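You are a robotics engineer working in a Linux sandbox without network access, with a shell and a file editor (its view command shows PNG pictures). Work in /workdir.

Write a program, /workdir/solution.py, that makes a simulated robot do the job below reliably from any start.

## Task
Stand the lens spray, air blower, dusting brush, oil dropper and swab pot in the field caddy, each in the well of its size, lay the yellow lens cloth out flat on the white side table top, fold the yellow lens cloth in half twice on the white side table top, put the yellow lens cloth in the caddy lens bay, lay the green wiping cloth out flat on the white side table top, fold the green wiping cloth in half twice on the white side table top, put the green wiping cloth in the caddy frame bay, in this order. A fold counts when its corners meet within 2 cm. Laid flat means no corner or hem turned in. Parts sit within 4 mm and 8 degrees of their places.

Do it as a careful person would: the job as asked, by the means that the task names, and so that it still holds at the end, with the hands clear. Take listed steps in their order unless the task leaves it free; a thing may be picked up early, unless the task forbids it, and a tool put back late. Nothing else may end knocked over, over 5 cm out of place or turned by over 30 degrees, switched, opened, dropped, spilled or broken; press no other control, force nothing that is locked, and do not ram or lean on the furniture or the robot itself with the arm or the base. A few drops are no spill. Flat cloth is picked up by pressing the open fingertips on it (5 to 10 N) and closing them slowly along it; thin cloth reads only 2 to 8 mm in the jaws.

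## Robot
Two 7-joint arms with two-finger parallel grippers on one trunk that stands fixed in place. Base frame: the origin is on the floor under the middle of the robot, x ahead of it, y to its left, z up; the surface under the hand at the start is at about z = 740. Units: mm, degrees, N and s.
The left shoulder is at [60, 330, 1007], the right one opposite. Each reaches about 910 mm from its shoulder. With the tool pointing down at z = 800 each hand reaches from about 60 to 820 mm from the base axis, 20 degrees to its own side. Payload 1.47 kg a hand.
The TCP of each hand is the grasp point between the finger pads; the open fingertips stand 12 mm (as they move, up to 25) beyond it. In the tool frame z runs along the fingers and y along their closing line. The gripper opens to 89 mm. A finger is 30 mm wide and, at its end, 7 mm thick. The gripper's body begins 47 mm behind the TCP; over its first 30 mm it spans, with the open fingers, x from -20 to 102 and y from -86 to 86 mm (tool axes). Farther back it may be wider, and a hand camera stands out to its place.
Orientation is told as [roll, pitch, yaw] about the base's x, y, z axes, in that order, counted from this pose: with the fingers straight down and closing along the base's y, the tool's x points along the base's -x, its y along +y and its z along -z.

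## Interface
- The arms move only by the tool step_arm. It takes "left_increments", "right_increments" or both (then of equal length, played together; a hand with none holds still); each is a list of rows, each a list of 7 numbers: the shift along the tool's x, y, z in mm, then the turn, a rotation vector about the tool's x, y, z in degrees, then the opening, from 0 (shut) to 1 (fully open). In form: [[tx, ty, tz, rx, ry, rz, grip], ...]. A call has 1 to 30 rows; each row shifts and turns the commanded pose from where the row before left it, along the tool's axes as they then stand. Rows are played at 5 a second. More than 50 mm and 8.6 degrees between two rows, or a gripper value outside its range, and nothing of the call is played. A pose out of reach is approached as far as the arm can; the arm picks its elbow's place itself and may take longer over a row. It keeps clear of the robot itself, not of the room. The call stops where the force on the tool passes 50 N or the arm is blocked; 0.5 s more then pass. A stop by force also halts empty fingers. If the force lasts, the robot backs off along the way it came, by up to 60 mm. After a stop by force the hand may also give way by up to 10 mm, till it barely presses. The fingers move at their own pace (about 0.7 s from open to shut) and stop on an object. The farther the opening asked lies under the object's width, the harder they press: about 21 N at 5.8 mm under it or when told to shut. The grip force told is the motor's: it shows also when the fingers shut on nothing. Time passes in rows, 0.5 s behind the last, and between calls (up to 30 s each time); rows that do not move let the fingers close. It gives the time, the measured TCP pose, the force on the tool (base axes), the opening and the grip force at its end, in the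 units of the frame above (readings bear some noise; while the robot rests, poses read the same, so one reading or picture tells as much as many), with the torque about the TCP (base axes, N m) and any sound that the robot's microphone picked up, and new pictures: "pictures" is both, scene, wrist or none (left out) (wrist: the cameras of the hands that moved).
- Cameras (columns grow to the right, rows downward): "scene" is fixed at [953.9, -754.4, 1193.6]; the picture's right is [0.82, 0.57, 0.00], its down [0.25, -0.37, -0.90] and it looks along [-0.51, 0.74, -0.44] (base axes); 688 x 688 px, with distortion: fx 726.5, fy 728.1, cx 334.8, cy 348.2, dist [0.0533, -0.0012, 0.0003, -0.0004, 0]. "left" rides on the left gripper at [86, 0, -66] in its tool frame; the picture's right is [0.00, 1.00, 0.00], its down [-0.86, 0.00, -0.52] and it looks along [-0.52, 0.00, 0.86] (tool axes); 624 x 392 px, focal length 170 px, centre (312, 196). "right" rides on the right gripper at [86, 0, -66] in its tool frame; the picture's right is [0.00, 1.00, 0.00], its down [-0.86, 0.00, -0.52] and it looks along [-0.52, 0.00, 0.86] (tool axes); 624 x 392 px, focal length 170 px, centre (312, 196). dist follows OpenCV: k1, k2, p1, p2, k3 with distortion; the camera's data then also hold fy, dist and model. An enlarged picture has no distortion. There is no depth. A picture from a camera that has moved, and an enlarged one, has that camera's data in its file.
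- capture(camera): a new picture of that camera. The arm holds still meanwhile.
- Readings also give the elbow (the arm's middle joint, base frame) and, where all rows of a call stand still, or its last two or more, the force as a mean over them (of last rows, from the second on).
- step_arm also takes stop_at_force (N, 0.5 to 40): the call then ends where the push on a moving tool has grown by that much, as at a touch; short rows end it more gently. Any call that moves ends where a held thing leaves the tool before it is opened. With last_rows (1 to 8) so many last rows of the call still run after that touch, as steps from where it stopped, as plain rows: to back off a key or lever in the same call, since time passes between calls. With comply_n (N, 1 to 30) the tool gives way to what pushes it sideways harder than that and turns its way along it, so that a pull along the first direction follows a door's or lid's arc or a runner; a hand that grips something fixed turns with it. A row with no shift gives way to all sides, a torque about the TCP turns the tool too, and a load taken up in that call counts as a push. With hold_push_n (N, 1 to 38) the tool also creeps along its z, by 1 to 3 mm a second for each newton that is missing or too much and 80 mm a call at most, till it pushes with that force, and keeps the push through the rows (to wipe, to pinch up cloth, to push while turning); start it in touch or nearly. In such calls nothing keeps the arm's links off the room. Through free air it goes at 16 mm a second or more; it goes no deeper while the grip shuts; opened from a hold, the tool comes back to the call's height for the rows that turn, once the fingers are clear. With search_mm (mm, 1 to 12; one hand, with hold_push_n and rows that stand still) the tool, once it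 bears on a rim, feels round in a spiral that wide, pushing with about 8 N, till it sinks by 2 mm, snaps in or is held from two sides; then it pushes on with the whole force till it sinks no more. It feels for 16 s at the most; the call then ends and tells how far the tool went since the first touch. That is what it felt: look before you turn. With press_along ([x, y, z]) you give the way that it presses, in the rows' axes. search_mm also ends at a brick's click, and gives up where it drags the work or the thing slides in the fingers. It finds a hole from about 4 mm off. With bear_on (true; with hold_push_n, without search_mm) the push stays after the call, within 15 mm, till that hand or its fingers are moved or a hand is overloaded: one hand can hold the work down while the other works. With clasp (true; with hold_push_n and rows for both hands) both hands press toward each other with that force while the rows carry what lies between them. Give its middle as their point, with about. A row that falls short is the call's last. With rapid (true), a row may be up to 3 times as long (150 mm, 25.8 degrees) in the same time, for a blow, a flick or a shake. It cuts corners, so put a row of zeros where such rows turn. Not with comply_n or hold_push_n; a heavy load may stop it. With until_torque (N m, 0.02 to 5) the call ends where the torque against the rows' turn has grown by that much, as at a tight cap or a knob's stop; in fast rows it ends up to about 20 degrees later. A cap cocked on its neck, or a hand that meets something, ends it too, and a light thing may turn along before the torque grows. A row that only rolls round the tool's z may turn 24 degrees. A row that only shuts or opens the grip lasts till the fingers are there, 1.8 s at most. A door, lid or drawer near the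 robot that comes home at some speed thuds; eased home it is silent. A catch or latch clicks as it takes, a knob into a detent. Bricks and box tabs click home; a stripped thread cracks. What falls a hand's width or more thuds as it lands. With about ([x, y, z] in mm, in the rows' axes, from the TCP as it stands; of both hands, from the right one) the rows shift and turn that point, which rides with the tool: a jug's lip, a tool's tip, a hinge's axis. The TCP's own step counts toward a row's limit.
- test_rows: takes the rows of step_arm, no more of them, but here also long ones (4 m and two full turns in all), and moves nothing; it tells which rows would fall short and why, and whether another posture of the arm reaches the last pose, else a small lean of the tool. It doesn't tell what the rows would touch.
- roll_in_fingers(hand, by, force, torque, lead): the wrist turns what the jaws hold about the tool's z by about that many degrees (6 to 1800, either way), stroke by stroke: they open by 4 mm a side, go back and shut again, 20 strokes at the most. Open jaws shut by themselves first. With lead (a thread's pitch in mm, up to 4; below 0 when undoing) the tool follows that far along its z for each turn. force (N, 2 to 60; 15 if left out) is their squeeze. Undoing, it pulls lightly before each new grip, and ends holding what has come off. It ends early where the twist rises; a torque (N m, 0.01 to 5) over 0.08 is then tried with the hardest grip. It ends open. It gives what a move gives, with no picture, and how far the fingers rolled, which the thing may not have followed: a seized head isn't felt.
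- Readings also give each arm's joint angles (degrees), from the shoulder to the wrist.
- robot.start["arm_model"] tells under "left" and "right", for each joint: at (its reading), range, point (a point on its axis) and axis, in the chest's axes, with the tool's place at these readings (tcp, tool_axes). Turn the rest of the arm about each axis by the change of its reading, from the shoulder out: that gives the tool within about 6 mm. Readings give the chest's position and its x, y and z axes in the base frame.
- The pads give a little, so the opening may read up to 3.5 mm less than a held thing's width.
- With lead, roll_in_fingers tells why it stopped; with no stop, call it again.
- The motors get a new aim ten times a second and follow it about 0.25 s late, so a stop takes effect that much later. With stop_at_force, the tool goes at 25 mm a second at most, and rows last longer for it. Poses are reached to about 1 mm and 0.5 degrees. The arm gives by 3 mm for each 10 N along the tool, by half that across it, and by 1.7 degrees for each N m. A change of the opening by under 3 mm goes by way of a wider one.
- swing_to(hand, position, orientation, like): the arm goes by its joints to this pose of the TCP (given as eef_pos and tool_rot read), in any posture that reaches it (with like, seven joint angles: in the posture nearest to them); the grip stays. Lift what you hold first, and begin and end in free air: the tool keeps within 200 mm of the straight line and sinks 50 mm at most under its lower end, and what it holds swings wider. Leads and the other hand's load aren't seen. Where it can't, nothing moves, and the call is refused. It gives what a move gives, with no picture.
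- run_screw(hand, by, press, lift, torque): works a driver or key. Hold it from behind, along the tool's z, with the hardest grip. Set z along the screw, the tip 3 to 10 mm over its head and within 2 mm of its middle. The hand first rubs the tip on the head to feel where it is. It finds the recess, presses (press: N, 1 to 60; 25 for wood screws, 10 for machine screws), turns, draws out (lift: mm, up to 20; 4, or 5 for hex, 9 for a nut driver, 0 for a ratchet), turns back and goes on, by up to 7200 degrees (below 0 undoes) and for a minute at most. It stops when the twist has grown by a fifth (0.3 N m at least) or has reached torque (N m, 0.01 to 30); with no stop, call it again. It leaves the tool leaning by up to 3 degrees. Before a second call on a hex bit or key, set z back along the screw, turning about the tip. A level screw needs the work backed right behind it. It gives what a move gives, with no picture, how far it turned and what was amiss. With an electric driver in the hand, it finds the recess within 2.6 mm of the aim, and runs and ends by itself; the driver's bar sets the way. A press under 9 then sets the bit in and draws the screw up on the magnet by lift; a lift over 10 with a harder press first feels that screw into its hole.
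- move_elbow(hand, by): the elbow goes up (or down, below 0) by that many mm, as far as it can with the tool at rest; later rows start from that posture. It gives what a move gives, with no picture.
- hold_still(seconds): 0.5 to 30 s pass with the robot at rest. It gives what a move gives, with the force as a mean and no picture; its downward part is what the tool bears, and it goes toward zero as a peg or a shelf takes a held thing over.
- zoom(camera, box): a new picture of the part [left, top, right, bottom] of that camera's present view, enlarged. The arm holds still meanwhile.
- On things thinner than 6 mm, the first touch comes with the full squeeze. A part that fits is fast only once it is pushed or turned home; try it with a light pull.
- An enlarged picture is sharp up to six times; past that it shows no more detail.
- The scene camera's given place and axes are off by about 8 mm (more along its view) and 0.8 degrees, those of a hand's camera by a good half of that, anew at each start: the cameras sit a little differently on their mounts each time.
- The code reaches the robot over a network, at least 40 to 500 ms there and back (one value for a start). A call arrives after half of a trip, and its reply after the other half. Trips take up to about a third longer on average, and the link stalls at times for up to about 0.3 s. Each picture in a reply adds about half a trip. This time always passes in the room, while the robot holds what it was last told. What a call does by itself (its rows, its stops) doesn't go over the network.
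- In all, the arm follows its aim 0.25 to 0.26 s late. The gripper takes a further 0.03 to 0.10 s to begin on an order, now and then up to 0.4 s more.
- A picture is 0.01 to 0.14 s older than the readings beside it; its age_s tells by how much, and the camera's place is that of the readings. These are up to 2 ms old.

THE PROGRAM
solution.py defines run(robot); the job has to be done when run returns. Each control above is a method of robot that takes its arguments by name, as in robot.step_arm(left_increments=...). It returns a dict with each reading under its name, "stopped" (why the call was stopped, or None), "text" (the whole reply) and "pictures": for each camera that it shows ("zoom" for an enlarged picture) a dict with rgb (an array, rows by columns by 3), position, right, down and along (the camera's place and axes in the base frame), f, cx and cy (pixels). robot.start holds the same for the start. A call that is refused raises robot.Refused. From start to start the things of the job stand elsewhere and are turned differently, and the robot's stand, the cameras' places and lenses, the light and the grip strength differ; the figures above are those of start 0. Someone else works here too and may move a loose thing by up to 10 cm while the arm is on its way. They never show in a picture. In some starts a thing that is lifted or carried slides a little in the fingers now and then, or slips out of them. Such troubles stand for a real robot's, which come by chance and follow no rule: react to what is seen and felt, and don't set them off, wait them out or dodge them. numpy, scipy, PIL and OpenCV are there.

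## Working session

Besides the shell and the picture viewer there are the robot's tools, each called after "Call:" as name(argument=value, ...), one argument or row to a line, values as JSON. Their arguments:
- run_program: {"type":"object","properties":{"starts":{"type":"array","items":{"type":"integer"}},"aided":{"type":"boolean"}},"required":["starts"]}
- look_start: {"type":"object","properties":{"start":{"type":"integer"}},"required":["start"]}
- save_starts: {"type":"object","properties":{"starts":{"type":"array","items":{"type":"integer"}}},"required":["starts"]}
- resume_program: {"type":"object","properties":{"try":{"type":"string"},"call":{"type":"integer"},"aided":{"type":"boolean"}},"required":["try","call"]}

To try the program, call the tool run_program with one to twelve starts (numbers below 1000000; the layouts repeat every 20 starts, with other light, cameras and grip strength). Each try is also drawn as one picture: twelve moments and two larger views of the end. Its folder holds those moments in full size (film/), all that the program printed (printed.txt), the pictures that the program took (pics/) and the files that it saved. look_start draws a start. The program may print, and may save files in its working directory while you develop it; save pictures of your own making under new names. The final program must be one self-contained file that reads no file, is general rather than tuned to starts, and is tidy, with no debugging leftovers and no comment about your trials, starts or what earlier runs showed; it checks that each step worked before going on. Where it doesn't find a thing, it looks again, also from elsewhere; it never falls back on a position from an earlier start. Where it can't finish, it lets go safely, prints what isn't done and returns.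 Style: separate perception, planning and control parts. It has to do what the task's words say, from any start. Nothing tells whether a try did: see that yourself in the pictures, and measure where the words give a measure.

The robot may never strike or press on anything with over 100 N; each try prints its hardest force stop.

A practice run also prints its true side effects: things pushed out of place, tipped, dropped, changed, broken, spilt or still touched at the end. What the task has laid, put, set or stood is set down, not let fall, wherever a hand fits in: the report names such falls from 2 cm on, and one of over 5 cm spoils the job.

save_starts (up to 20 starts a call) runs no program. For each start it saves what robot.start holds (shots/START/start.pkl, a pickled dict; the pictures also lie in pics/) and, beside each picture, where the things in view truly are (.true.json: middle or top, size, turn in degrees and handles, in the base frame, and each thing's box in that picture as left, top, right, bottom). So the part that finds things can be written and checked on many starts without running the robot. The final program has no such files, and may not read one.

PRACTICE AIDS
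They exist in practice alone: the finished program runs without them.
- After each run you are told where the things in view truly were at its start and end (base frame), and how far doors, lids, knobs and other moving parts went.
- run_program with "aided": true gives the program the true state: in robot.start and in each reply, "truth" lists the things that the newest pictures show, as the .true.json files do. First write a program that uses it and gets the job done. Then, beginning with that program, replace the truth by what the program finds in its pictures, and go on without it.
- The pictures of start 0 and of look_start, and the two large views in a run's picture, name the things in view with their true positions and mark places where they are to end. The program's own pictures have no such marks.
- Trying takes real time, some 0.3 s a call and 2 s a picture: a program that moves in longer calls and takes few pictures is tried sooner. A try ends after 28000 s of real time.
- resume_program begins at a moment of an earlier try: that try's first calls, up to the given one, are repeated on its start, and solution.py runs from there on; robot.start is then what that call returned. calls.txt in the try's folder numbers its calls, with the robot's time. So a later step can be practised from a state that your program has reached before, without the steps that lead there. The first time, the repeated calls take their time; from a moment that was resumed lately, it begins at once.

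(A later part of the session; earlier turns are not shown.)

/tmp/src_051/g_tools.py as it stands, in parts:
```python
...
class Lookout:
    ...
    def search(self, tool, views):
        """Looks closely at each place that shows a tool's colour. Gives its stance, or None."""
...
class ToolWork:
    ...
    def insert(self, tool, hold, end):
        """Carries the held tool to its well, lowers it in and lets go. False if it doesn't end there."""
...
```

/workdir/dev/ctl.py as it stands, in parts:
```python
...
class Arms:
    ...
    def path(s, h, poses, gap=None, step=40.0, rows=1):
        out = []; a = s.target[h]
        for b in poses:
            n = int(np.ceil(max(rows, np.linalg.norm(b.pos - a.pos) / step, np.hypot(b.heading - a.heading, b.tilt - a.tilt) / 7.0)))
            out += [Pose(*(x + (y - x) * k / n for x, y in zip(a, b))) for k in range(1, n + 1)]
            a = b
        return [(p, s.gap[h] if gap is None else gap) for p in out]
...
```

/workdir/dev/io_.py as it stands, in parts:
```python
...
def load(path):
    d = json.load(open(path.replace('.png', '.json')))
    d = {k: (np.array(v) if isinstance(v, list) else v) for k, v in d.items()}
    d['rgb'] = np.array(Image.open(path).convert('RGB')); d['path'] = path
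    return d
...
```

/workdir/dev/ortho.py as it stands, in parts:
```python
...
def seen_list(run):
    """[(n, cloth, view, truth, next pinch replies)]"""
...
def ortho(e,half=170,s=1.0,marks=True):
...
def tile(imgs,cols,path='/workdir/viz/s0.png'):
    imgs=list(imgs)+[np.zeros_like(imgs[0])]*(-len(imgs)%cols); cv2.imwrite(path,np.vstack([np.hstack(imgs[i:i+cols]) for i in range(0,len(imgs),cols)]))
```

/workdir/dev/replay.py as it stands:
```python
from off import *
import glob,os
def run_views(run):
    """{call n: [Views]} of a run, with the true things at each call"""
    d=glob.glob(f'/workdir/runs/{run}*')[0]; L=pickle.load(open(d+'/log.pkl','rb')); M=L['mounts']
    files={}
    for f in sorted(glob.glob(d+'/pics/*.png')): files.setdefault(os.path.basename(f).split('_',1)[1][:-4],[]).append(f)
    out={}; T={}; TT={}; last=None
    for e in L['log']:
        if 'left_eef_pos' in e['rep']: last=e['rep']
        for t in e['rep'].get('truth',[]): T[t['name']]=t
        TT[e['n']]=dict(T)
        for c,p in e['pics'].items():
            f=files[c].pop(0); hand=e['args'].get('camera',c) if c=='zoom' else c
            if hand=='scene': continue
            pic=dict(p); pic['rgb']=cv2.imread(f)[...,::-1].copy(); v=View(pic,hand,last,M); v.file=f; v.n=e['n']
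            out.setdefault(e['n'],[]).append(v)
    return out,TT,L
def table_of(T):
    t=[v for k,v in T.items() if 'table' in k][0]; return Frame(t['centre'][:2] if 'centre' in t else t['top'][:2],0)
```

```bash
cd /workdir; cat /tmp/v4.py; for s in 153 156 157 160; do echo == $s; grep -E "SEEN.*(PAIRS|SP|open 0.9)|hangs|unpatted|STEP" runs/071_start$s/printed.txt | cut -c1-175 | sed 's/ r[0-9]*\]/]/'; done
```

```text
import sys; sys.path.insert(0,'/workdir/dev')
from ortho import *
imgs=[]
for r in sys.argv[1:]:
  for d in sorted(glob.glob(f'/workdir/runs/{r}*')):
    S=seen_list(os.path.basename(d)); N=[int(l[1:].split()[0]) for l in open(d+'/printed.txt') if 'STEP put' in l]
    for i,e in enumerate(S):
        if e['n'] in N: imgs+=[ortho(x,140,1.3) for x in S[i-3:i+1]]
tile(imgs,4)
== 153
[175 t336] SEEN yellow 60841 [251.6,254.7] [2.3,5.6,4.9,0.0] open 0.95 top 752.0 [[347,-15,741],[343,238,745],[592,245,741],[593,7,741]] 
[181 t356]   hangs [[148,236,-158],[171,168,-157],[155,170,-119],[21,212,-158]]
[186 t366] SEEN yellow 31945 [131.0,255.0] [0.0,9.3,2.5,2.5] open 0.49 top 756.0 [[334,93,741],[330,97,743],[581,100,742],[581,52,743]] PAIRS 48
[186 t366] STEP halve True True
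[194 t392]   hangs [[5,40,-130],[-26,48,-122],[23,59,-124],[6,5,-145]]
[199 t405] SEEN yellow 17025 [137.3,145.4] [21.5,7.9,4.7,9.1] open 0.26 top 765.0 [[371,102,741],[369,102,743],[393,123,741],[357,72,741]] SP 62/62
[199 t405] STEP quarter True True
[208 t423]   unpatted SP 49/49
[213 t431] SEEN yellow 17239 [136.9,139.1] [11.3,5.0,1.7,15.1] open 0.27 top 757.0 [[380,112,741],[379,116,745],[387,122,741],[361,81,741]] SP 49/49
[213 t431] STEP even_corners True True
[225 t466]   unpatted SP 28/36
[231 t479] SEEN yellow 14431 [132.2,132.9] [13.5,4.3,20.0,3.2] open 0.22 top 776.0 [[445,-194,751],[457,-181,748],[442,-200,745],[453,-170,745]] SP 32/32
[231 t479] STEP put_in_bay True True
[287 t592] SEEN green 61868 [250.0,256.0] [4.7,6.4,0.0,3.9] open 0.95 top 753.0 [[335,8,741],[336,246,741],[586,250,741],[583,-1,744]] 
[293 t611]   hangs [[-127,-4,-134],[-126,-2,-136],[126,11,-138],[122,-12,-136]]
[299 t622] SEEN green 32354 [129.0,263.0] [0.0,0.0,0.0,3.7] open 0.49 top 752.0 [[321,95,741],[323,100,743],[574,101,742],[575,94,741]] PAIRS 7
[299 t622] STEP halve True True
[307 t641]   hangs [[3,58,-131],[-19,62,-121],[32,53,-121],[5,54,-125]]
[312 t655] SEEN green 16715 [130.0,133.0] [0.0,5.7,3.2,4.3] open 0.26 top 762.0 [[364,109,741],[365,108,746],[384,114,741],[381,107,742]] SP 21/21
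[312 t655] STEP quarter True True
[321 t677]   unpatted SP 15/17
[326 t685] SEEN green 16770 [128.9,133.9] [1.5,2.0,6.4,3.4] open 0.26 top 761.0 [[365,107,745],[366,109,746],[380,107,741],[379,105,742]] SP 15/16
[326 t685] STEP even_corners True True
[339 t724]   unpatted 
[351 t743] STEP put_in_bay True False
== 156
[134 t292] SEEN yellow 60178 [248.8,253.5] [0.0,0.0,20.1,1.6] open 0.95 top 754.0 [[633,248,741],[380,243,741],[393,-5,742],[632,36,741]] 
[149 t326] SEEN yellow 59308 [249.5,254.0] [0.0,8.8,1.4,2.2] open 0.92 top 754.0 [[590,252,742],[338,239,743],[334,19,743],[583,10,747]] 
[155 t351]   hangs [[174,234,-160],[197,166,-159],[181,168,-121],[47,210,-160]]
[160 t363] SEEN yellow 31667 [127.6,257.9] [5.2,6.1,0.0,0.0] open 0.49 top 754.0 [[598,107,747],[347,99,746],[340,85,742],[592,100,741]] PAIRS 16
[160 t363] STEP halve True True
[166 t384]   hangs [[15,54,-127],[-9,52,-127],[-3,35,-141],[8,48,-129]]
[171 t402] SEEN yellow 16460 [130.4,135.3] [10.1,8.8,1.8,2.1] open 0.26 top 758.0 [[430,114,741],[418,105,747],[408,91,744],[428,108,743]] SP 32/32
[171 t402] STEP quarter True True
[180 t420]   unpatted SP 23/25
[185 t429] SEEN yellow 16316 [130.0,137.0] [10.0,10.4,2.4,0.0] open 0.26 top 757.0 [[430,111,741],[423,108,747],[411,93,745],[430,110,743]] SP 26/26
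[185 t429] STEP even_corners True True
[198 t470]   unpatted SP 20/38
[204 t485] SEEN yellow 15012 [138.0,139.0] [16.2,15.0,5.2,10.2] open 0.22 top 773.0 [[505,-185,745],[493,-195,747],[519,-158,760],[506,-186,751]] SP 45/47
[204 t485] STEP put_in_bay True False
[229 t536] SEEN yellow 17353 [135.5,157.6] [22.6,18.3,17.4,16.3] open 0.28 top 773.0 [[545,193,744],[505,116,742],[492,87,741],[517,180,743]] PAIRS 32
[294 t682] SEEN yellow 60599 [251.1,253.4] [2.5,5.6,8.2,5.6] open 0.94 top 752.0 [[391,233,746],[420,-18,741],[663,17,741],[638,245,742]] 
[300 t701]   hangs [[173,234,-159],[196,166,-158],[180,168,-120],[46,210,-159]]
[306 t714] SEEN yellow 32176 [130.0,260.1] [3.2,9.7,10.7,1.4] open 0.5 top 755.0 [[346,110,752],[356,105,741],[603,77,743],[593,95,742]] PAIRS 21
[306 t714] STEP halve True True
[313 t732]   hangs [[-21,53,-127],[-8,41,-128],[17,13,-149],[2,38,-127]]
[318 t746] SEEN yellow 16637 [133.1,148.7] [8.9,18.9,20.2,0.0] open 0.26 top 770.0 [[419,109,747],[422,96,741],[407,57,741],[432,91,741]] SP 53/54
[318 t746] STEP quarter True False
== 157
[209 t443] SEEN yellow 61440 [252.0,256.0] [2.7,5.3,3.5,0.0] open 0.97 top 752.0 [[337,-53,750],[333,201,743],[583,197,741],[583,-40,741]] 
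[215 t463]   hangs [[148,234,-159],[171,166,-158],[155,168,-120],[21,210,-159]]
[220 t474] SEEN yellow 31727 [126.7,259.2] [0.0,0.0,2.0,5.6] open 0.49 top 752.0 [[329,56,741],[332,59,752],[582,52,742],[578,50,741]] PAIRS 12
[220 t474] STEP halve True True
[227 t501]   hangs [[3,29,-147],[-24,54,-123],[6,55,-129],[5,54,-126]]
[232 t514] SEEN yellow 16923 [131.8,143.4] [18.9,5.9,1.8,0.0] open 0.27 top 757.0 [[346,33,741],[362,53,746],[367,59,741],[367,56,743]] SP 33/33
[232 t514] STEP quarter True True
[243 t535]   unpatted SP 23/24
[249 t546] SEEN yellow 16656 [129.3,144.2] [12.7,3.3,5.2,1.8] open 0.27 top 754.0 [[344,26,741],[360,48,745],[363,51,741],[363,50,742]] SP 31/31
[249 t546] STEP even_corners True True
[260 t579]   unpatted SP 16/26
[266 t594] SEEN yellow 14986 [129.0,135.0] [8.0,10.4,8.5,3.2] open 0.23 top 773.0 [[467,-231,749],[444,-247,750],[460,-221,751],[461,-231,749]] SP 31/31
[266 t594] STEP put_in_bay True True
[308 t679] SEEN green 62532 [254.2,256.0] [4.3,0.0,4.7,1.3] open 0.97 top 751.0 [[334,219,741],[582,201,741],[576,-40,741],[323,-33,747]] 
[314 t698]   hangs [[-125,7,-141],[125,0,-139],[128,0,-140],[-122,-5,-137]]
[319 t709] SEEN green 32428 [129.0,259.9] [0.0,2.3,1.8,2.3] open 0.5 top 751.0 [[323,54,742],[574,60,743],[576,55,741],[323,47,741]] PAIRS 7
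[319 t709] STEP halve True True
[326 t732]   hangs [[-17,56,-125],[27,53,-121],[4,58,-130],[-6,51,-128]]
[331 t746] SEEN green 16372 [127.0,132.0] [1.4,0.0,0.0,1.9] open 0.25 top 762.0 [[364,65,744],[377,70,741],[368,66,742],[366,60,742]] SP 15/15
[331 t746] STEP quarter True True
[342 t771]   unpatted SP 12/13
[347 t780] SEEN green 16284 [128.0,130.8] [1.9,1.9,3.1,0.0] open 0.25 top 762.0 [[363,61,744],[373,67,741],[367,64,742],[364,61,742]] SP 12/12
[347 t780] STEP even_corners True True
[360 t836]   unpatted SP 13/50
[366 t850] SEEN green 14953 [127.3,136.0] [6.4,2.9,15.5,5.8] open 0.22 top 772.0 [[598,-249,759],[609,-232,745],[584,-251,748],[590,-249,754]] SP 31/32
[366 t850] STEP put_in_bay True True
== 160
[121 t242] SEEN yellow 60719 [251.2,251.9] [5.3,3.0,12.8,8.4] open 0.95 top 754.0 [[629,201,743],[642,-44,741],[405,-68,741],[396,183,741]] 
[134 t271] SEEN yellow 59750 [250.9,253.2] [4.0,3.3,3.4,4.6] open 0.94 top 757.0 [[392,201,744],[642,199,741],[643,-39,747],[411,-47,741]] 
[140 t284]   hangs [[173,234,-159],[196,166,-158],[180,168,-120],[46,210,-159]]
[146 t294] SEEN yellow 31694 [128.8,256.6] [5.3,1.1,2.6,2.8] open 0.5 top 751.0 [[336,49,743],[584,55,742],[591,49,741],[344,47,741]] PAIRS 9
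[146 t294] STEP halve True True
[152 t309]   hangs [[-11,61,-121],[17,47,-128],[12,37,-141],[-5,59,-112]]
[157 t325] SEEN yellow 15921 [134.7,138.9] [15.4,15.6,6.6,8.2] open 0.26 top 764.0 [[422,64,743],[419,50,741],[406,40,745],[436,65,741]] SP 39/39
[157 t325] STEP quarter True True
[165 t341]   unpatted SP 19/23
[170 t349] SEEN yellow 15524 [132.1,133.7] [8.3,13.8,5.4,7.9] open 0.25 top 765.0 [[422,61,741],[421,54,741],[417,46,753],[431,63,741]] SP 22/25
[170 t349] STEP even_corners True True
[181 t382]   unpatted SP 23/40
[187 t396] SEEN yellow 14421 [132.4,133.0] [11.7,6.5,5.7,9.8] open 0.22 top 771.0 [[505,-244,752],[485,-229,744],[513,-218,761],[499,-232,745]] SP 30/35
[187 t396] STEP put_in_bay True True
[251 t536] SEEN green 59671 [254.1,255.8] [4.2,6.1,8.4,2.3] open 0.92 top 758.0 [[388,164,741],[640,194,741],[614,-36,741],[426,-73,755]] 
[257 t554]   hangs [[-138,1,-132],[112,7,-141],[93,5,-138],[-128,-19,-125]]
[262 t569] SEEN green 32145 [128.8,258.1] [2.2,2.7,0.0,7.2] open 0.49 top 764.0 [[342,51,741],[590,52,759],[581,30,760],[342,47,741]] PAIRS 24
[262 t569] STEP halve True True
[268 t588]   hangs [[-16,56,-123],[20,56,-124],[19,50,-123],[-2,46,-124]]
[273 t606] SEEN green 16424 [129.5,130.7] [1.2,1.3,0.0,4.3] open 0.25 top 766.0 [[421,61,746],[431,69,741],[423,65,744],[420,58,745]] SP 16/16
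[273 t606] STEP quarter True True
[281 t625]   unpatted SP 13/14
[286 t633] SEEN green 16281 [129.5,130.6] [1.4,2.9,0.0,1.9] open 0.25 top 764.0 [[424,63,745],[430,67,741],[423,64,742],[422,60,744]] SP 11/11
[286 t633] STEP even_corners True True
[299 t671]   unpatted SP 20/41
[305 t684] SEEN green 14605 [133.4,142.2] [7.3,13.0,19.6,3.9] open 0.22 top 782.0 [[638,-259,774],[668,-232,752],[649,-255,745],[639,-251,755]] SP 40/46
[305 t684] STEP put_in_bay True False
[456 t986] SEEN green 22898 [131.1,252.2] [10.5,24.5,24.7,21.4] open 0.36 top 778.0 [[439,155,745],[610,105,741],[618,60,741],[450,144,755]] PAIRS 46
```

```bash
cd /workdir; cat dev/ortho.py; python3 /tmp/v4.py 071; python3 -c "
from PIL import Image; im=Image.open('/workdir/viz/s0.png'); print(im.size)"
```

```text
from replay import *
import re
def seen_list(run):
    """[(n, cloth, view, truth, next pinch replies)]"""
    V,TT,L=run_views(run); d=glob.glob(f'/workdir/runs/{run}*')[0]; R={e['n']:e['rep'] for e in L['log']}; out=[]
    for l in open(d+'/printed.txt'):
        if 'SEEN' in l:
            n=int(l[1:].split()[0]); c=CLOTHS['green' in l]; k=max(m for m in V if m<=n and 'zoom' in V[m][0].file); out.append(dict(n=n,cloth=c,view=V[k][0],T=TT[n].get(c.name),pinch=None,table=table_of(TT[0]),run=d[-3:]))
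        if '  pinched' in l and out and out[-1]['pinch'] is None:
            n=int(l[1:].split()[0]); out[-1]['pinch']=(R[n-1],R[n])
    return out
def ortho(e,half=170,s=1.0,marks=True):
    v=e['view']; o,_=find_outline(v,e["cloth"],e["table"],np.r_[np.mean(e["T"]["own_corners"],0)[:2],742]); m=o.middle; k=np.arange(half,-half,-1/s)
    G=np.stack(np.meshgrid(m[0]+k,m[1]+k,indexing='ij'),-1); rgb=cv2.imread(v.file); P=at_height(G,742)
    img=np.dstack([v.sample(rgb[...,i].astype(np.float32),P) for i in range(3)]).clip(0,255).astype(np.uint8).copy()
    px=lambda p:(int((m[1]+half-p[1])*s),int((m[0]+half-p[0])*s))
    if marks:
        if e['T']:
            for c in e['T']['own_corners']: cv2.circle(img,px(c),3,(0,0,255) if c[2]<748 else (255,0,255),-1)
        if e['pinch']:
            for h in HANDS:
                p,A=read_pose(e['pinch'][0],h)
                if p[2]<790:
                    g=e['pinch'][0][h+'_finger_gap']/2
                    for sg in (1,-1): cv2.polylines(img,[np.array([px(p+A@(x,sg*y,25)) for x,y in ((15,g),(15,g+7),(-15,g+7),(-15,g))])],True,(255,255,255) if e['pinch'][1][h+'_finger_gap']>.5 else (0,0,0),1)
    cv2.putText(img,f"{e['run']} {e['n']} {e['T'] and e['T']['lies_open']}",(3,12),0,.45,(255,0,0),1)
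    return img
def tile(imgs,cols,path='/workdir/viz/s0.png'):
    imgs=list(imgs)+[np.zeros_like(imgs[0])]*(-len(imgs)%cols); cv2.imwrite(path,np.vstack([np.hstack(imgs[i:i+cols]) for i in range(0,len(imgs),cols)]))
(1460, 4745)
```

```bash
cd /workdir; cat > /tmp/v4.py <<'E'
import sys; sys.path.insert(0,'/workdir/dev')
from ortho import *
imgs=[]
for r in sys.argv[1:]:
  for d in sorted(glob.glob(f'/workdir/runs/{r}*')):
    S=seen_list(os.path.basename(d)); N=[int(l[1:].split()[0]) for l in open(d+'/printed.txt') if 'STEP put' in l]
    for i,e in enumerate(S):
        if e['n'] in N: imgs+=[ortho(x,h,130/h) for x,h in zip(S[i-4:i+1],(150,140,95,95,105))]
imgs=[cv2.resize(x,(260,260)) for x in imgs]
tile(imgs[:35],5); tile(imgs[35:],5,'/workdir/viz/s1.png') if imgs[35:] else 0
E
python3 /tmp/v4.py 071
```

```text
(no output)
```

View /workdir/viz/s0.png

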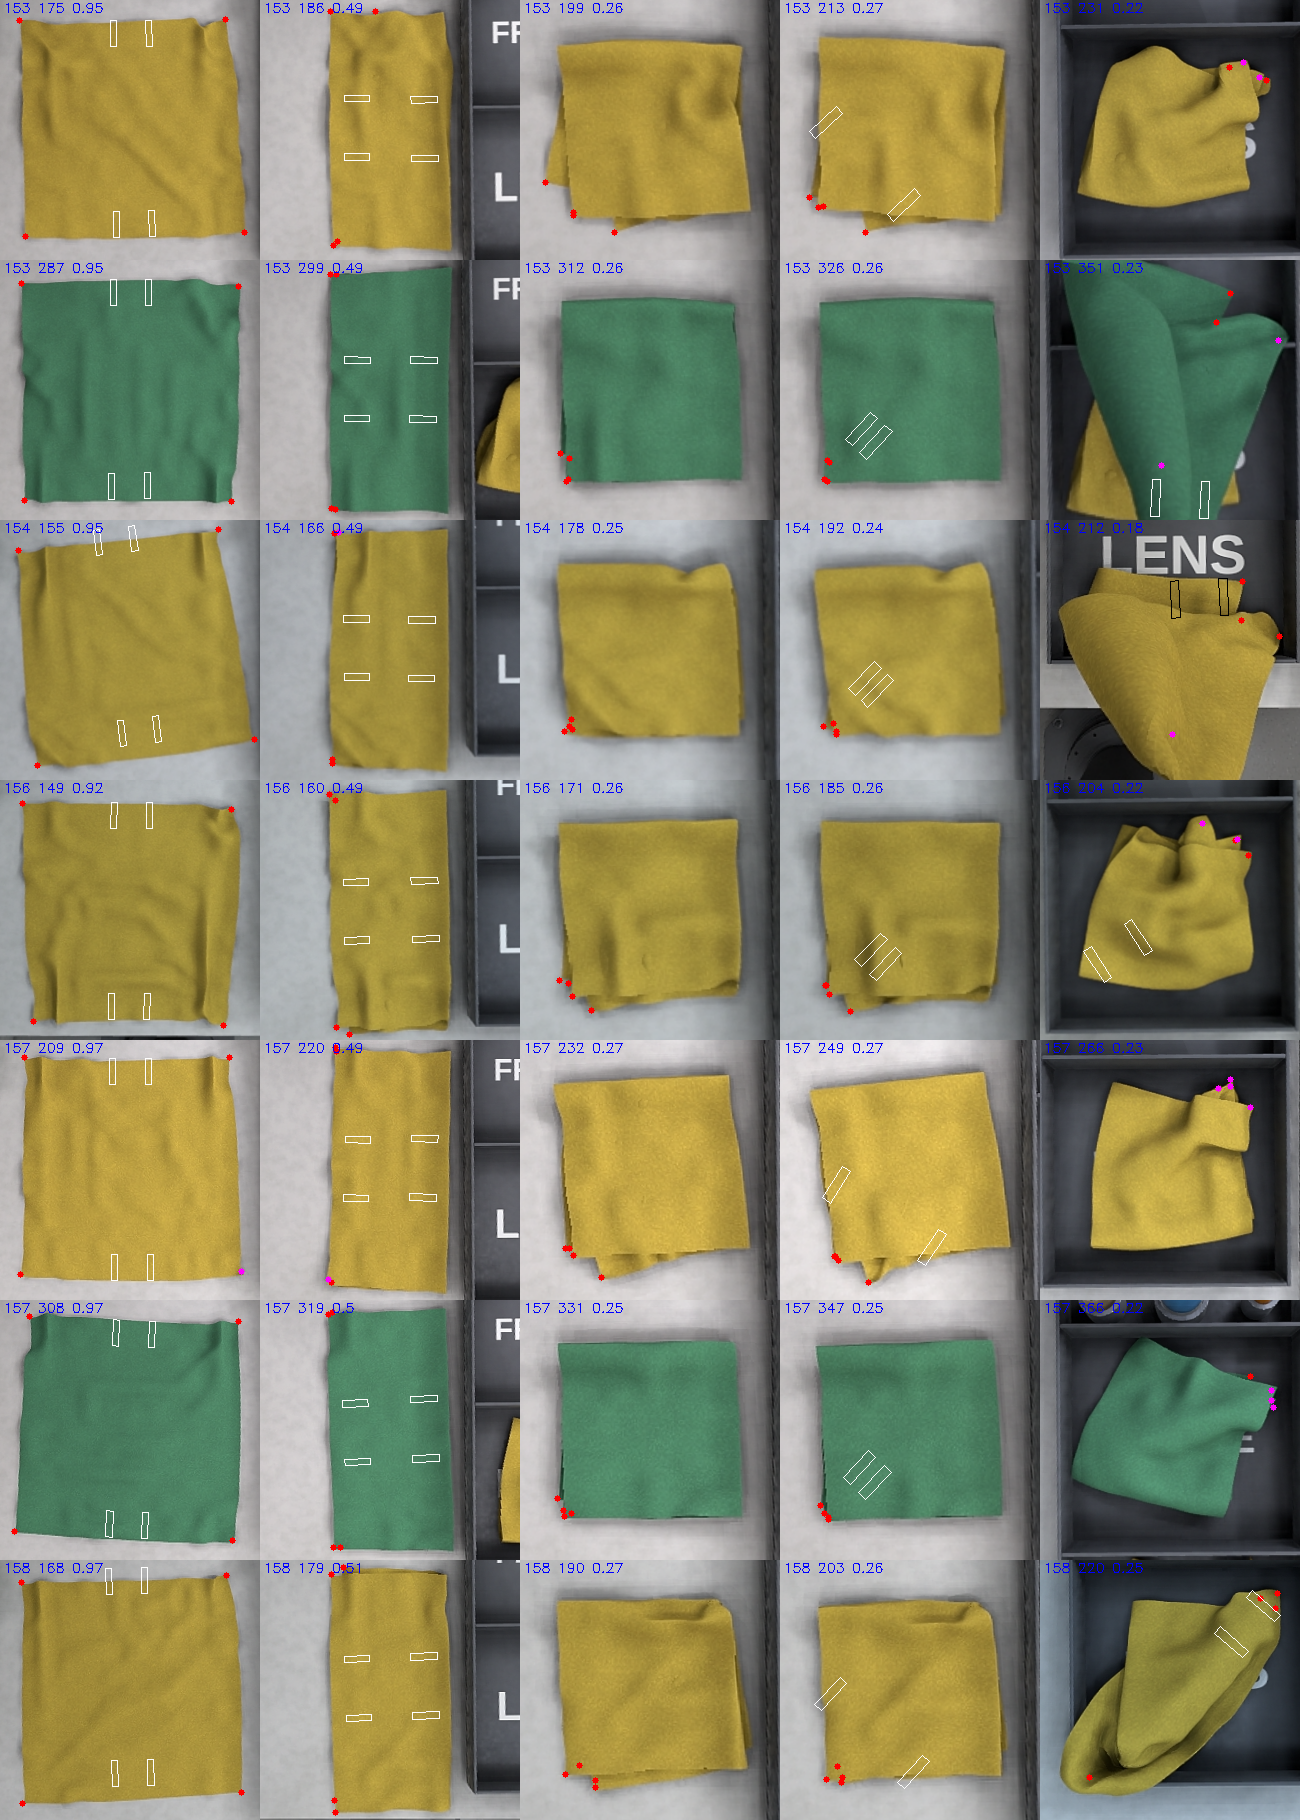

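View /workdir/viz/s1.png

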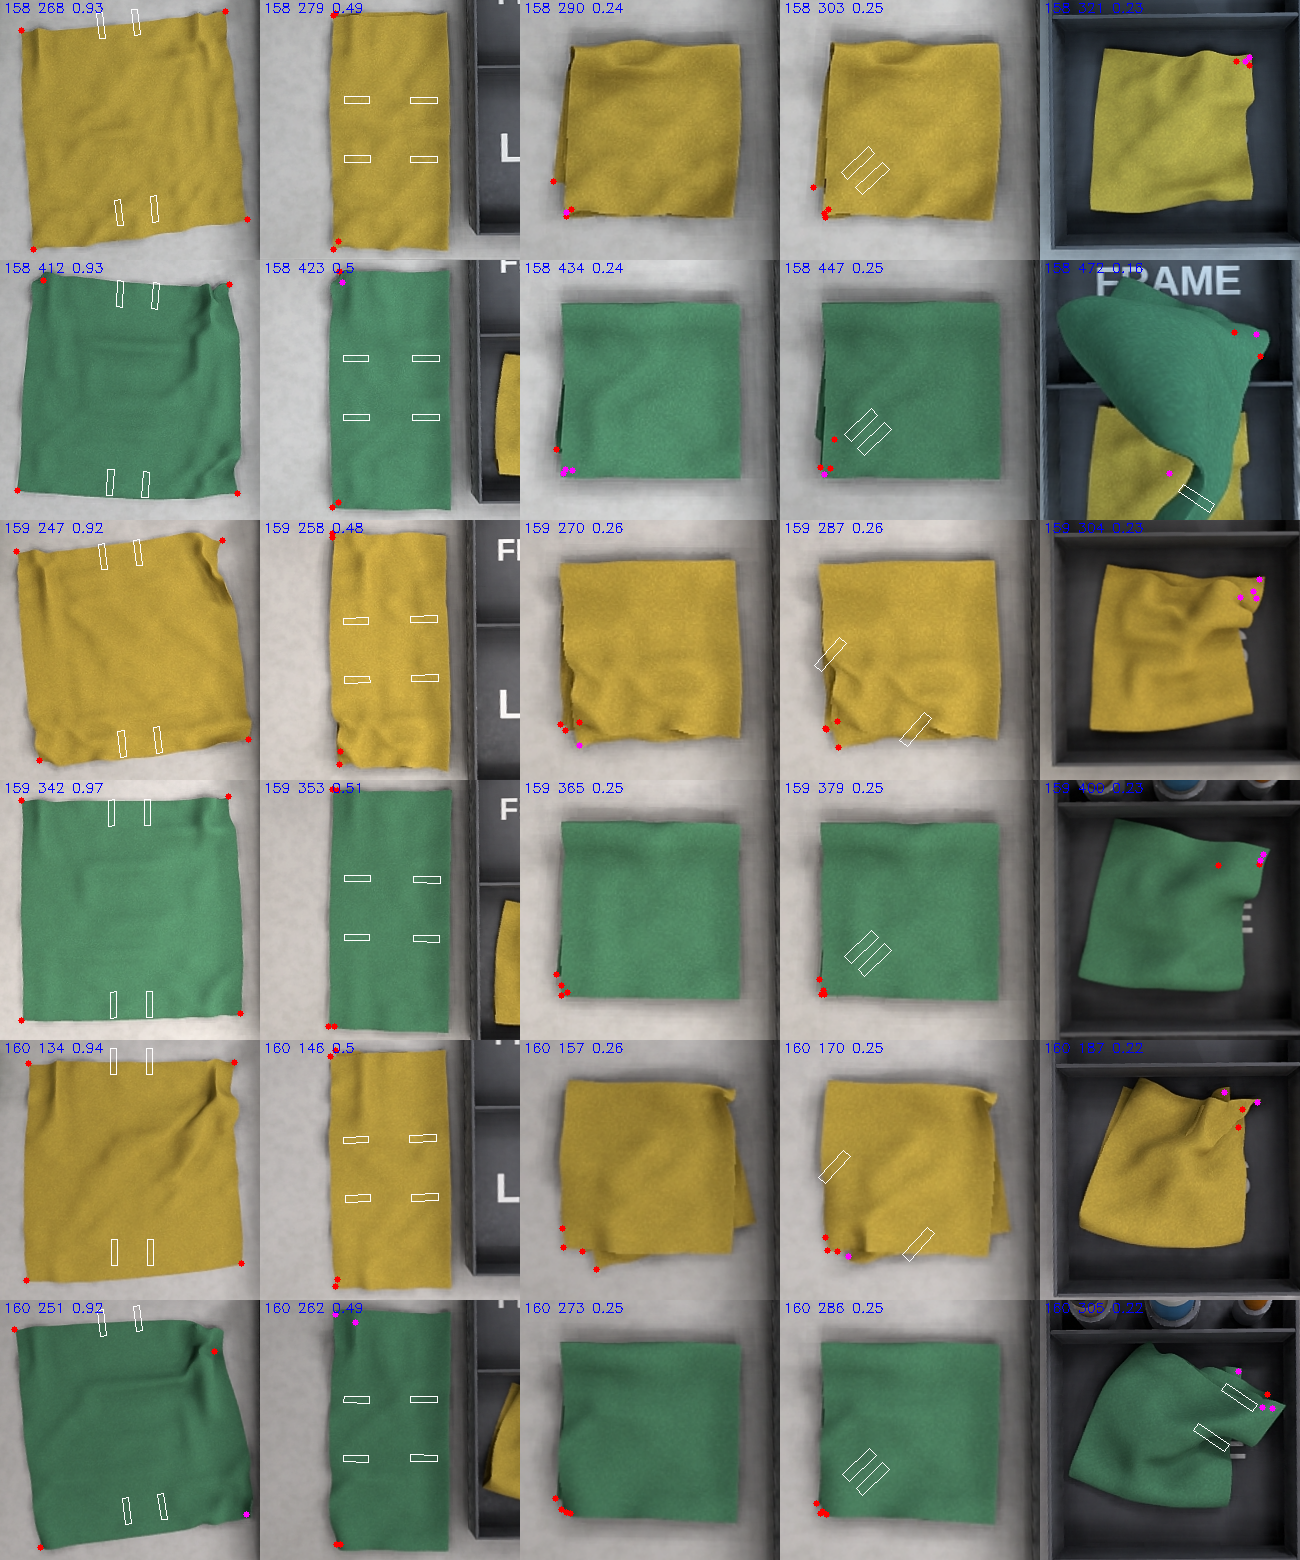

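```bash
cd /workdir; cat > /tmp/g1.py <<'E'
import sys,glob,re
for d in sorted(x for r in sys.argv[1:] for x in glob.glob(f'/workdir/runs/{r}*')):
    pin=None; row=''
    for l in open(d+'/printed.txt'):
        if '  pinched' in l: pin=re.findall(r'\((\d+\.\d\d) \[',l)
        if '  release' in l: rel=re.findall(r'\((\d+\.\d\d) \[',l)
        if '  hangs' in l: hang=l.split()[-1]
        if 'SEEN' in l: col=l.split()[4]; m=re.search(r'(SP \S+|PAIRS \S+)',l); res=m[1] if m else '-'
        if 'STEP halve' in l: row=f"{d[-3:]} {col[0]} F{pin} {res:9}"
        if 'STEP quarter' in l: row+=f" Q{pin}->{rel} {res:9} {hang}"
        if 'STEP put' in l: print((row+f" P{pin}->{rel} {res}").replace("'",""))
E
python3 /tmp/g1.py 071; python3 - <<'E'
import pickle
L=pickle.load(open('/workdir/runs/071_start157/log.pkl','rb'))
for t in L['log'][0]['rep']['truth']:
    if 'cloth' in t['name'] or 'caddy' in t['name']: print(t)
E
```

```text
153 y F[2.00, 2.10] PAIRS 48  Q[2.50, 3.00]->[2.50, 3.00] SP 62/62  [[5,40,-130],[-26,48,-122],[23,59,-124],[6,5,-145]] P[4.90]->[4.50] SP 32/32
153 g F[2.30, 2.10] PAIRS 7   Q[4.40, 3.70]->[4.40, 3.90] SP 21/21  [[3,58,-131],[-19,62,-121],[32,53,-121],[5,54,-125]] P[7.20]->[6.00] -
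154 y F[2.80, 2.50] PAIRS 10  Q[4.10, 2.90]->[4.10, 2.90] SP 10/10  [[-6,51,-129],[-3,48,-121],[16,47,-126],[12,50,-131]] P[5.30]->[5.00] -
156 y F[1.80, 1.90] PAIRS 16  Q[2.50, 3.10]->[2.50, 3.10] SP 32/32  [[15,54,-127],[-9,52,-127],[-3,35,-141],[8,48,-129]] P[6.80]->[5.00] SP 45/47
157 y F[1.90, 2.10] PAIRS 12  Q[2.80, 2.60]->[2.80, 2.60] SP 33/33  [[3,29,-147],[-24,54,-123],[6,55,-129],[5,54,-126]] P[5.10]->[4.50] SP 31/31
157 g F[2.50, 2.20] PAIRS 7   Q[4.40, 4.50]->[4.40, 4.50] SP 15/15  [[-17,56,-125],[27,53,-121],[4,58,-130],[-6,51,-128]] P[8.80]->[8.20] SP 31/32
158 y F[2.00, 2.00] PAIRS 15  Q[3.00, 3.70]->[3.00, 3.10] SP 24/25  [[-2,54,-129],[19,46,-126],[6,34,-139],[-4,40,-138]] P[4.40]->[3.80] -
158 y F[2.10, 1.70] PAIRS 10  Q[2.90, 3.20]->[2.90, 3.20] SP 27/27  [[6,50,-139],[-15,49,-128],[-22,59,-123],[23,52,-118]] P[8.40]->[4.80] SP 10/11
158 g F[2.30, 2.20] PAIRS 17  Q[4.40, 3.90]->[4.40, 3.50] SP 19/21  [[-16,59,-127],[28,48,-111],[-1,56,-130],[-1,52,-125]] P[7.10]->[7.00] -
159 y F[1.80, 2.30] PAIRS 14  Q[2.70, 3.20]->[2.70, 3.50] SP 21/21  [[16,55,-124],[-3,40,-114],[-12,42,-137],[11,51,-127]] P[4.50]->[3.80] SP 21/21
159 g F[2.70, 2.60] PAIRS 7   Q[4.50, 3.80]->[4.80, 3.80] SP 16/16  [[-15,59,-126],[6,54,-126],[2,55,-129],[-5,55,-128]] P[7.00]->[7.00] SP 37/40
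160 y F[1.90, 2.00] PAIRS 9   Q[3.30, 2.50]->[3.30, 2.50] SP 39/39  [[-11,61,-121],[17,47,-128],[12,37,-141],[-5,59,-112]] P[4.50]->[4.50] SP 30/35
160 g F[2.30, 2.40] PAIRS 24  Q[4.60, 4.10]->[4.50, 4.30] SP 16/16  [[-16,56,-123],[20,56,-124],[19,50,-123],[-2,46,-124]] P[7.80]->[7.00] SP 40/46
{'name': 'yellow lens cloth', 'centre': [417.0, 313.0, 755.0], 'corners': [[497.0, 216.0, 741.0], [422.0, 410.0, 759.0], [340.0, 347.0, 741.0], [454.0, 198.0, 745.0]], 'top_z': 782.0, 'own_corners': [[340.0, 347.0, 741.0], [391.0, 320.0, 741.0], [497.0, 216.0, 741.0], [355.0, 313.0, 760.0]], 'lies_open': 0.27}
{'name': 'caddy lens bay', 'top': [394.0, -177.0, 744.0], 'size': [176.0, 162.0], 'yaw': -90.0}
{'name': 'green wiping cloth', 'centre': [565.0, 322.0, 757.0], 'corners': [[622.0, 262.0, 750.0], [564.0, 385.0, 746.0], [471.0, 347.0, 741.0], [559.0, 238.0, 763.0]], 'top_z': 789.0, 'own_corners': [[598.0, 371.0, 741.0], [621.0, 303.0, 742.0], [605.0, 305.0, 780.0], [471.0, 347.0, 741.0]], 'lies_open': 0.26}
{'name': 'caddy frame bay', 'top': [559.0, -177.0, 744.0], 'size': [176.0, 162.0], 'yaw': -90.0}
{'name': 'field caddy', 'centre': [538.0, -177.0, 757.0], 'size': [182.0, 456.0, 34.0], 'yaw': -90.0, 'tilt': 0, 'foot_top_z': [740.0, 774.0]}
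```

```bash
cd /workdir; sed -n '/^\[212/,$p' runs/071_start154/printed.txt | cut -c1-170 | grep -v '^ *$' | head -24; echo; sed -n '/^\[202/,$p' runs/071_start155/printed.txt | cut -c1-200 | grep -v '^ *$' | head -24; echo; grep -v '^ *$' runs/071_start170/printed.txt | cut -c1-150 | head -70
```

```text
[212 t537 r1110] SEEN yellow 17495 [126.8,176.4] [14.6,26.4,23.9,37.7] open 0.18 top 958.0 [[378,-216,745],[299,-130,957],[391,-185,745],[422,-186,745]] 
[212 t537 r1110] STEP put_in_bay True False
[212 t537 r1110]   single left [421.7,-183.4]
[213 t540 r1119]   untwist [-107.9,73.8,138.9,150.7,-51.6,87.4,53.0]
[217 t551 r1154]   pinched ((0.00 [408.0,-139.8,769.3]))
[217 t551 r1154]   not pinched
[217 t551 r1154]   release ((0.00 [408.0,-139.8,769.3]))
[220 t560 r1184]   untwist [-86.6,50.1,139.7,152.1,-41.4,70.6,78.2]
[221 t560 r1186] SEEN yellow 10449 [115.0,132.0] [42.2,12.8,9.9,0.0] open 0.17 top 958.0 [[302,-192,728],[271,-128,957],[265,-156,728],[403,-150,747]] 
[221 t560 r1186]   single left [401.2,-150.9]
[222 t564 r1195]   untwist [-106.6,73.4,138.7,149.5,-51.4,88.0,53.3]
[228 t577 r1238]   late (7.50)
[229 t579 r1246]   pinched ((4.50 [355.5,-159.6,770.1]))
[234 t593 r1314]   release ((8.60 [616.1,56.2,790.3]))
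  [235] STOP: stopped in row 2 (left hand): the force on the tool passed its limit at 50 N (the readings are from after the stop); the commanded pose is now the measured 
[244 t610 r1370]   untwist [-106.8,73.7,138.4,149.7,-51.7,87.9,52.9]
[246 t614 r1383]   untwist [-72.2,36.2,115.1,139.1,-70.2,53.0,79.7]
[254 t631 r1437] SEEN yellow 16747 [91.0,269.0] [17.1,20.6,21.5,14.5] open 0.19 top 960.0 [[438,-150,741],[359,-101,958],[402,-154,741],[517,-50,741]] 
[254 t631 r1437]   single left [404.8,-154.4]
[255 t634 r1446]   untwist [25.3,-49.8,-14.5,153.8,-16.9,61.3,20.9]
[263 t651 r1489]   pinched ((0.00 [406.9,-102.0,764.4]))
[263 t651 r1489]   not pinched
[263 t651 r1489]   release ((0.00 [406.9,-102.0,764.4]))
[268 t662 r1515]   untwist [15.7,-40.5,18.1,154.8,8.1,56.0,26.5]

[202 t517 r684] SEEN yellow 31723 [128.2,259.3] [5.9,4.2,0.0,5.9] open 0.5 top 753.0 [[569,105,741],[322,97,749],[316,85,746],[567,106,741]] PAIRS 14
[202 t517 r684] STEP halve True True
[206 t540 r762]   pinched ((2.70 [445.9,82.5,769.8]) (3.30 [450.0,-6.9,769.0]))
  [216] > taken
[216 t554 r841]   hangs [[9,59,-126],[-15,38,-128],[-16,25,-138],[7,55,-130]]
  [217] STOP: stopped in row 1 (left hand): the arm was blocked (forearm on something outside); the commanded pose is now the measured one
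  [217] > the left forearm leant on something, up to 140 N
[217 t558 r856]   release ((2.70 [192.4,96.0,932.0]) (2.80 [188.4,6.3,929.1]))
[221 t567 r882]   untwist [26.0,-50.6,-15.3,154.4,-17.9,61.4,21.1]
[225 t574 r901]   untwist [4.7,-26.9,38.0,150.8,-3.8,26.9,41.3]
Stopped: the yellow lens cloth was not found
Not done: lay flat, fold and stow the yellow lens cloth
Not done: lay flat, fold and stow the green wiping cloth
[234 t599 r974]   untwist [28.4,-51.1,-17.1,154.4,-19.5,61.9,22.8]
[235 t600 r978] END

[15 t32 r41] mounts left:[0.1,2.0,-7.6,0.0,-0.3,-0.5] right:[0.8,-4.0,9.2,0.1,-0.1,0.0] table [508.0,156.0] 0.00
[15 t32 r48] caddy [487.7,-125.2] -0.37 0.68
[15 t32 r52] lens spray [0.2,0.5] 0.35
[15 t32 r58] air blower [-0.4,0.2] 0.63
[15 t32 r62] dusting brush [0.0,1.1] 0.52
[15 t32 r63] oil dropper [-0.4,1.6] 0.24
[15 t32 r65] swab pot [0.3,0.9] 0.43
[15 t32 r65] yellow lens cloth [367.2,359.1] 88.18 [367.0,363.0]
[15 t32 r65] green wiping cloth [505.6,364.5] 66.92 [514.0,373.0]
Done: look over the table
[18 t48 r75] lens spray right ([316.8,54.8,802.0] 56.28 30.00 0.00) room 40.00 hover [0.4,0.5,-0.5] 0.48
[22 t56 r80]   closed 31.40 [-0.3,-0.5,0.9] [0.6,-0.0,0.1]
[23 t60 r84]   lost 19.10 [607.4,-129.0,848.8]
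[30 t79 r100] lens spray [6.3,3.4] 0.18
[30 t79 r121]   search (([637.2,75.7,755.9] 0.44) ([637.1,87.1,773.7] 0.24) ([624.0,106.6,791.7] 0.08) ([645.8,80.3,756.6] 0.30)) [637.0,75.0,756.0]
[37 t110 r144]   close [637.4,75.8,755.6] [-88.7,-46.2,-0.5] 0.50 [637.0,75.0,756.0] 90
[37 t110 r145] air blower [-0.5,0.4] 0.68
[37 t110 r145] dusting brush [0.2,1.1] 0.54
[37 t110 r145] oil dropper [0.5,1.2] 0.29
[37 t110 r146] swab pot [0.6,1.1] 0.44
[37 t110 r146]   shift lens spray ((right ([636.8,75.5,769.7] 27.50 20 0.00) 32.00 50.00) (right ([342.1,91.4,770.1] -79.20 19.74 0.00) 32.00 48.00))
[39 t118 r152] lens spray right ([636.8,75.5,769.7] 27.50 20 0.00) room 40.00 hover [0.2,0.9,-0.4] 0.52
[43 t126 r157]   closed 30.70 [0.6,-0.1,0.3] [0.5,-0.4,1.1]
[47 t137 r164]   set down [342.0,91.0,755.0] 90 [104.0,44.0,-51.0,99.0,21.0,68.0,126.0]
[51 t146 r172]   untwist [94.4,-65.0,-56.9,155.0,-76.7,63.5,61.7]
[53 t152 r178] lens spray [6.1,-7.1] 0.15
[53 t152 r197]   search (([341.9,92.2,756.5] 0.46) ([343.3,96.7,760.6] 0.39) ([349.5,77.3,772.6] 0.16) ([355.6,106.5,796.1] 0.16)) [342.0,91.0,755.0]
[55 t178 r212]   untwist [17.0,-43.2,44.1,161.2,56.0,31.7,-39.3]
[61 t184 r223]   close [342.3,91.4,755.6] [-18.2,98.3,-1.2] 0.53 [342.0,91.0,755.0] 90
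[61 t184 r223] air blower [-0.2,0.5] 0.64
[61 t184 r224] dusting brush [0.2,1.6] 0.49
[61 t184 r224] oil dropper [-0.1,1.5] 0.38
[61 t184 r224] swab pot [0.6,1.4] 0.42
[61 t184 r224]   shift lens spray ((right ([342.1,92.0,769.8] 100.49 -20 0.00) 32.00 50.00) (right ([322.9,120.9,790.0] 105.86 70.67 0.00) 32.00 48.00
[63 t193 r230] lens spray right ([342.1,92.0,769.8] 100.49 -20 0.00) room 40.00 hover [-0.2,0.3,0.6] 0.49
[67 t201 r237]   closed 30.90 [0.1,0.1,0.0] [-1.1,0.7,0.6]
[71 t211 r246]   set down [318.0,136.0,790.0] 0 [-42.0,84.0,66.0,141.0,-20.0,4.0,-87.0]
[72 t216 r250]   untwist [-94.8,-12.4,142.1,111.6,154.3,-44.9,-105.2]
[75 t225 r256] lens spray [1.1,0.9] 0.27
[75 t225 r269]   search (([319.4,136.5,790.6] 0.27) ([312.2,139.6,762.0] 0.16) ([330.1,142.5,789.6] 0.17)) [318.0,136.0,790.0]
[82 t250 r290]   close [318.3,136.8,790.6] [-0.5,-0.3,100.0] 0.24 [318.0,136.0,790.0] 0
[82 t250 r290] air blower [-0.3,0.5] 0.66
[82 t250 r290] dusting brush [0.0,1.0] 0.58
[82 t250 r290] oil dropper [-0.7,1.6] 0.27
[82 t250 r291] swab pot [0.5,0.9] 0.38
[84 t257 r295] lens spray right ([314.6,129.9,803.1] 61.03 30.00 0.00) room 40.00 hover [0.5,0.8,0.6] 0.46
[88 t264 r300]   closed 32.00 [0.5,0.1,0.9] [0.5,0.2,-0.2]
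[90 t269 r304]   caddy [-6.8,-6.3] -1.06 0.12
[90 t269 r304]   lost 32.00 [608.6,-127.4,849.8]
[99 t294 r327] caddy [494.3,-158.5] -0.04 0.74
[101 t301 r333] lens spray [-0.6,0.5] 0.46
[101 t301 r333] air blower [-0.2,0.1] 0.68
[101 t301 r333] dusting brush [0.3,1.5] 0.57
[101 t301 r333] oil dropper [-0.3,1.3] 0.35
[101 t301 r334] swab pot [0.5,0.8] 0.47
[104 t308 r340] lens spray right ([606.9,59.9,802.0] 35.49 30.00 0.00) room 28.54 hover [-0.2,0.8,-0.5] 0.48
[108 t315 r346]   closed 31.70 [0.9,0.1,-0.6] [-1.1,0.3,0.1]
[110 t319 r350]   caddy [0.1,0.3] -0.04 0.65
[111 t322 r353]   high 0.00 [0.0,0.0] [0.1,0.1] 31.70
[114 t326 r357]   caddy [0.1,0.1] 0.03 0.66
[115 t326 r358]   seated 0.54 [622.0,-158.0,793.0] 0
[117 t330 r361] air blower right ([478.7,34.8,802.0] 41.07 30.00 0.00) room 21.57 hover [0.0,0.4,0.0] 0.68
[121 t337 r366]   closed 43.30 [-0.1,-0.1,2.0] [0.1,0.3,0.9]
[123 t341 r372]   caddy [-0.3,-0.7] 0.17 0.43
[124 t344 r375]   high 0.80 [0.0,0.0] [-0.2,-0.1] 43.30
[127 t348 r378]   caddy [0.4,0.7] 0.03 0.49
[128 t348 r378]   seated 0.57 [685.0,-116.0,803.0] 0
[130 t352 r382] dusting brush right ([443.8,152.1,799.0] -14.70 30.00 0.00) room 14.25 hover [-0.2,0.7,0.0] 0.49
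[134 t359 r386]   closed 24.80 [-0.1,-0.8,0.7] [0.0,0.4,0.7]
[136 t363 r391]   caddy [-0.3,-0.4] -0.04 0.47
```

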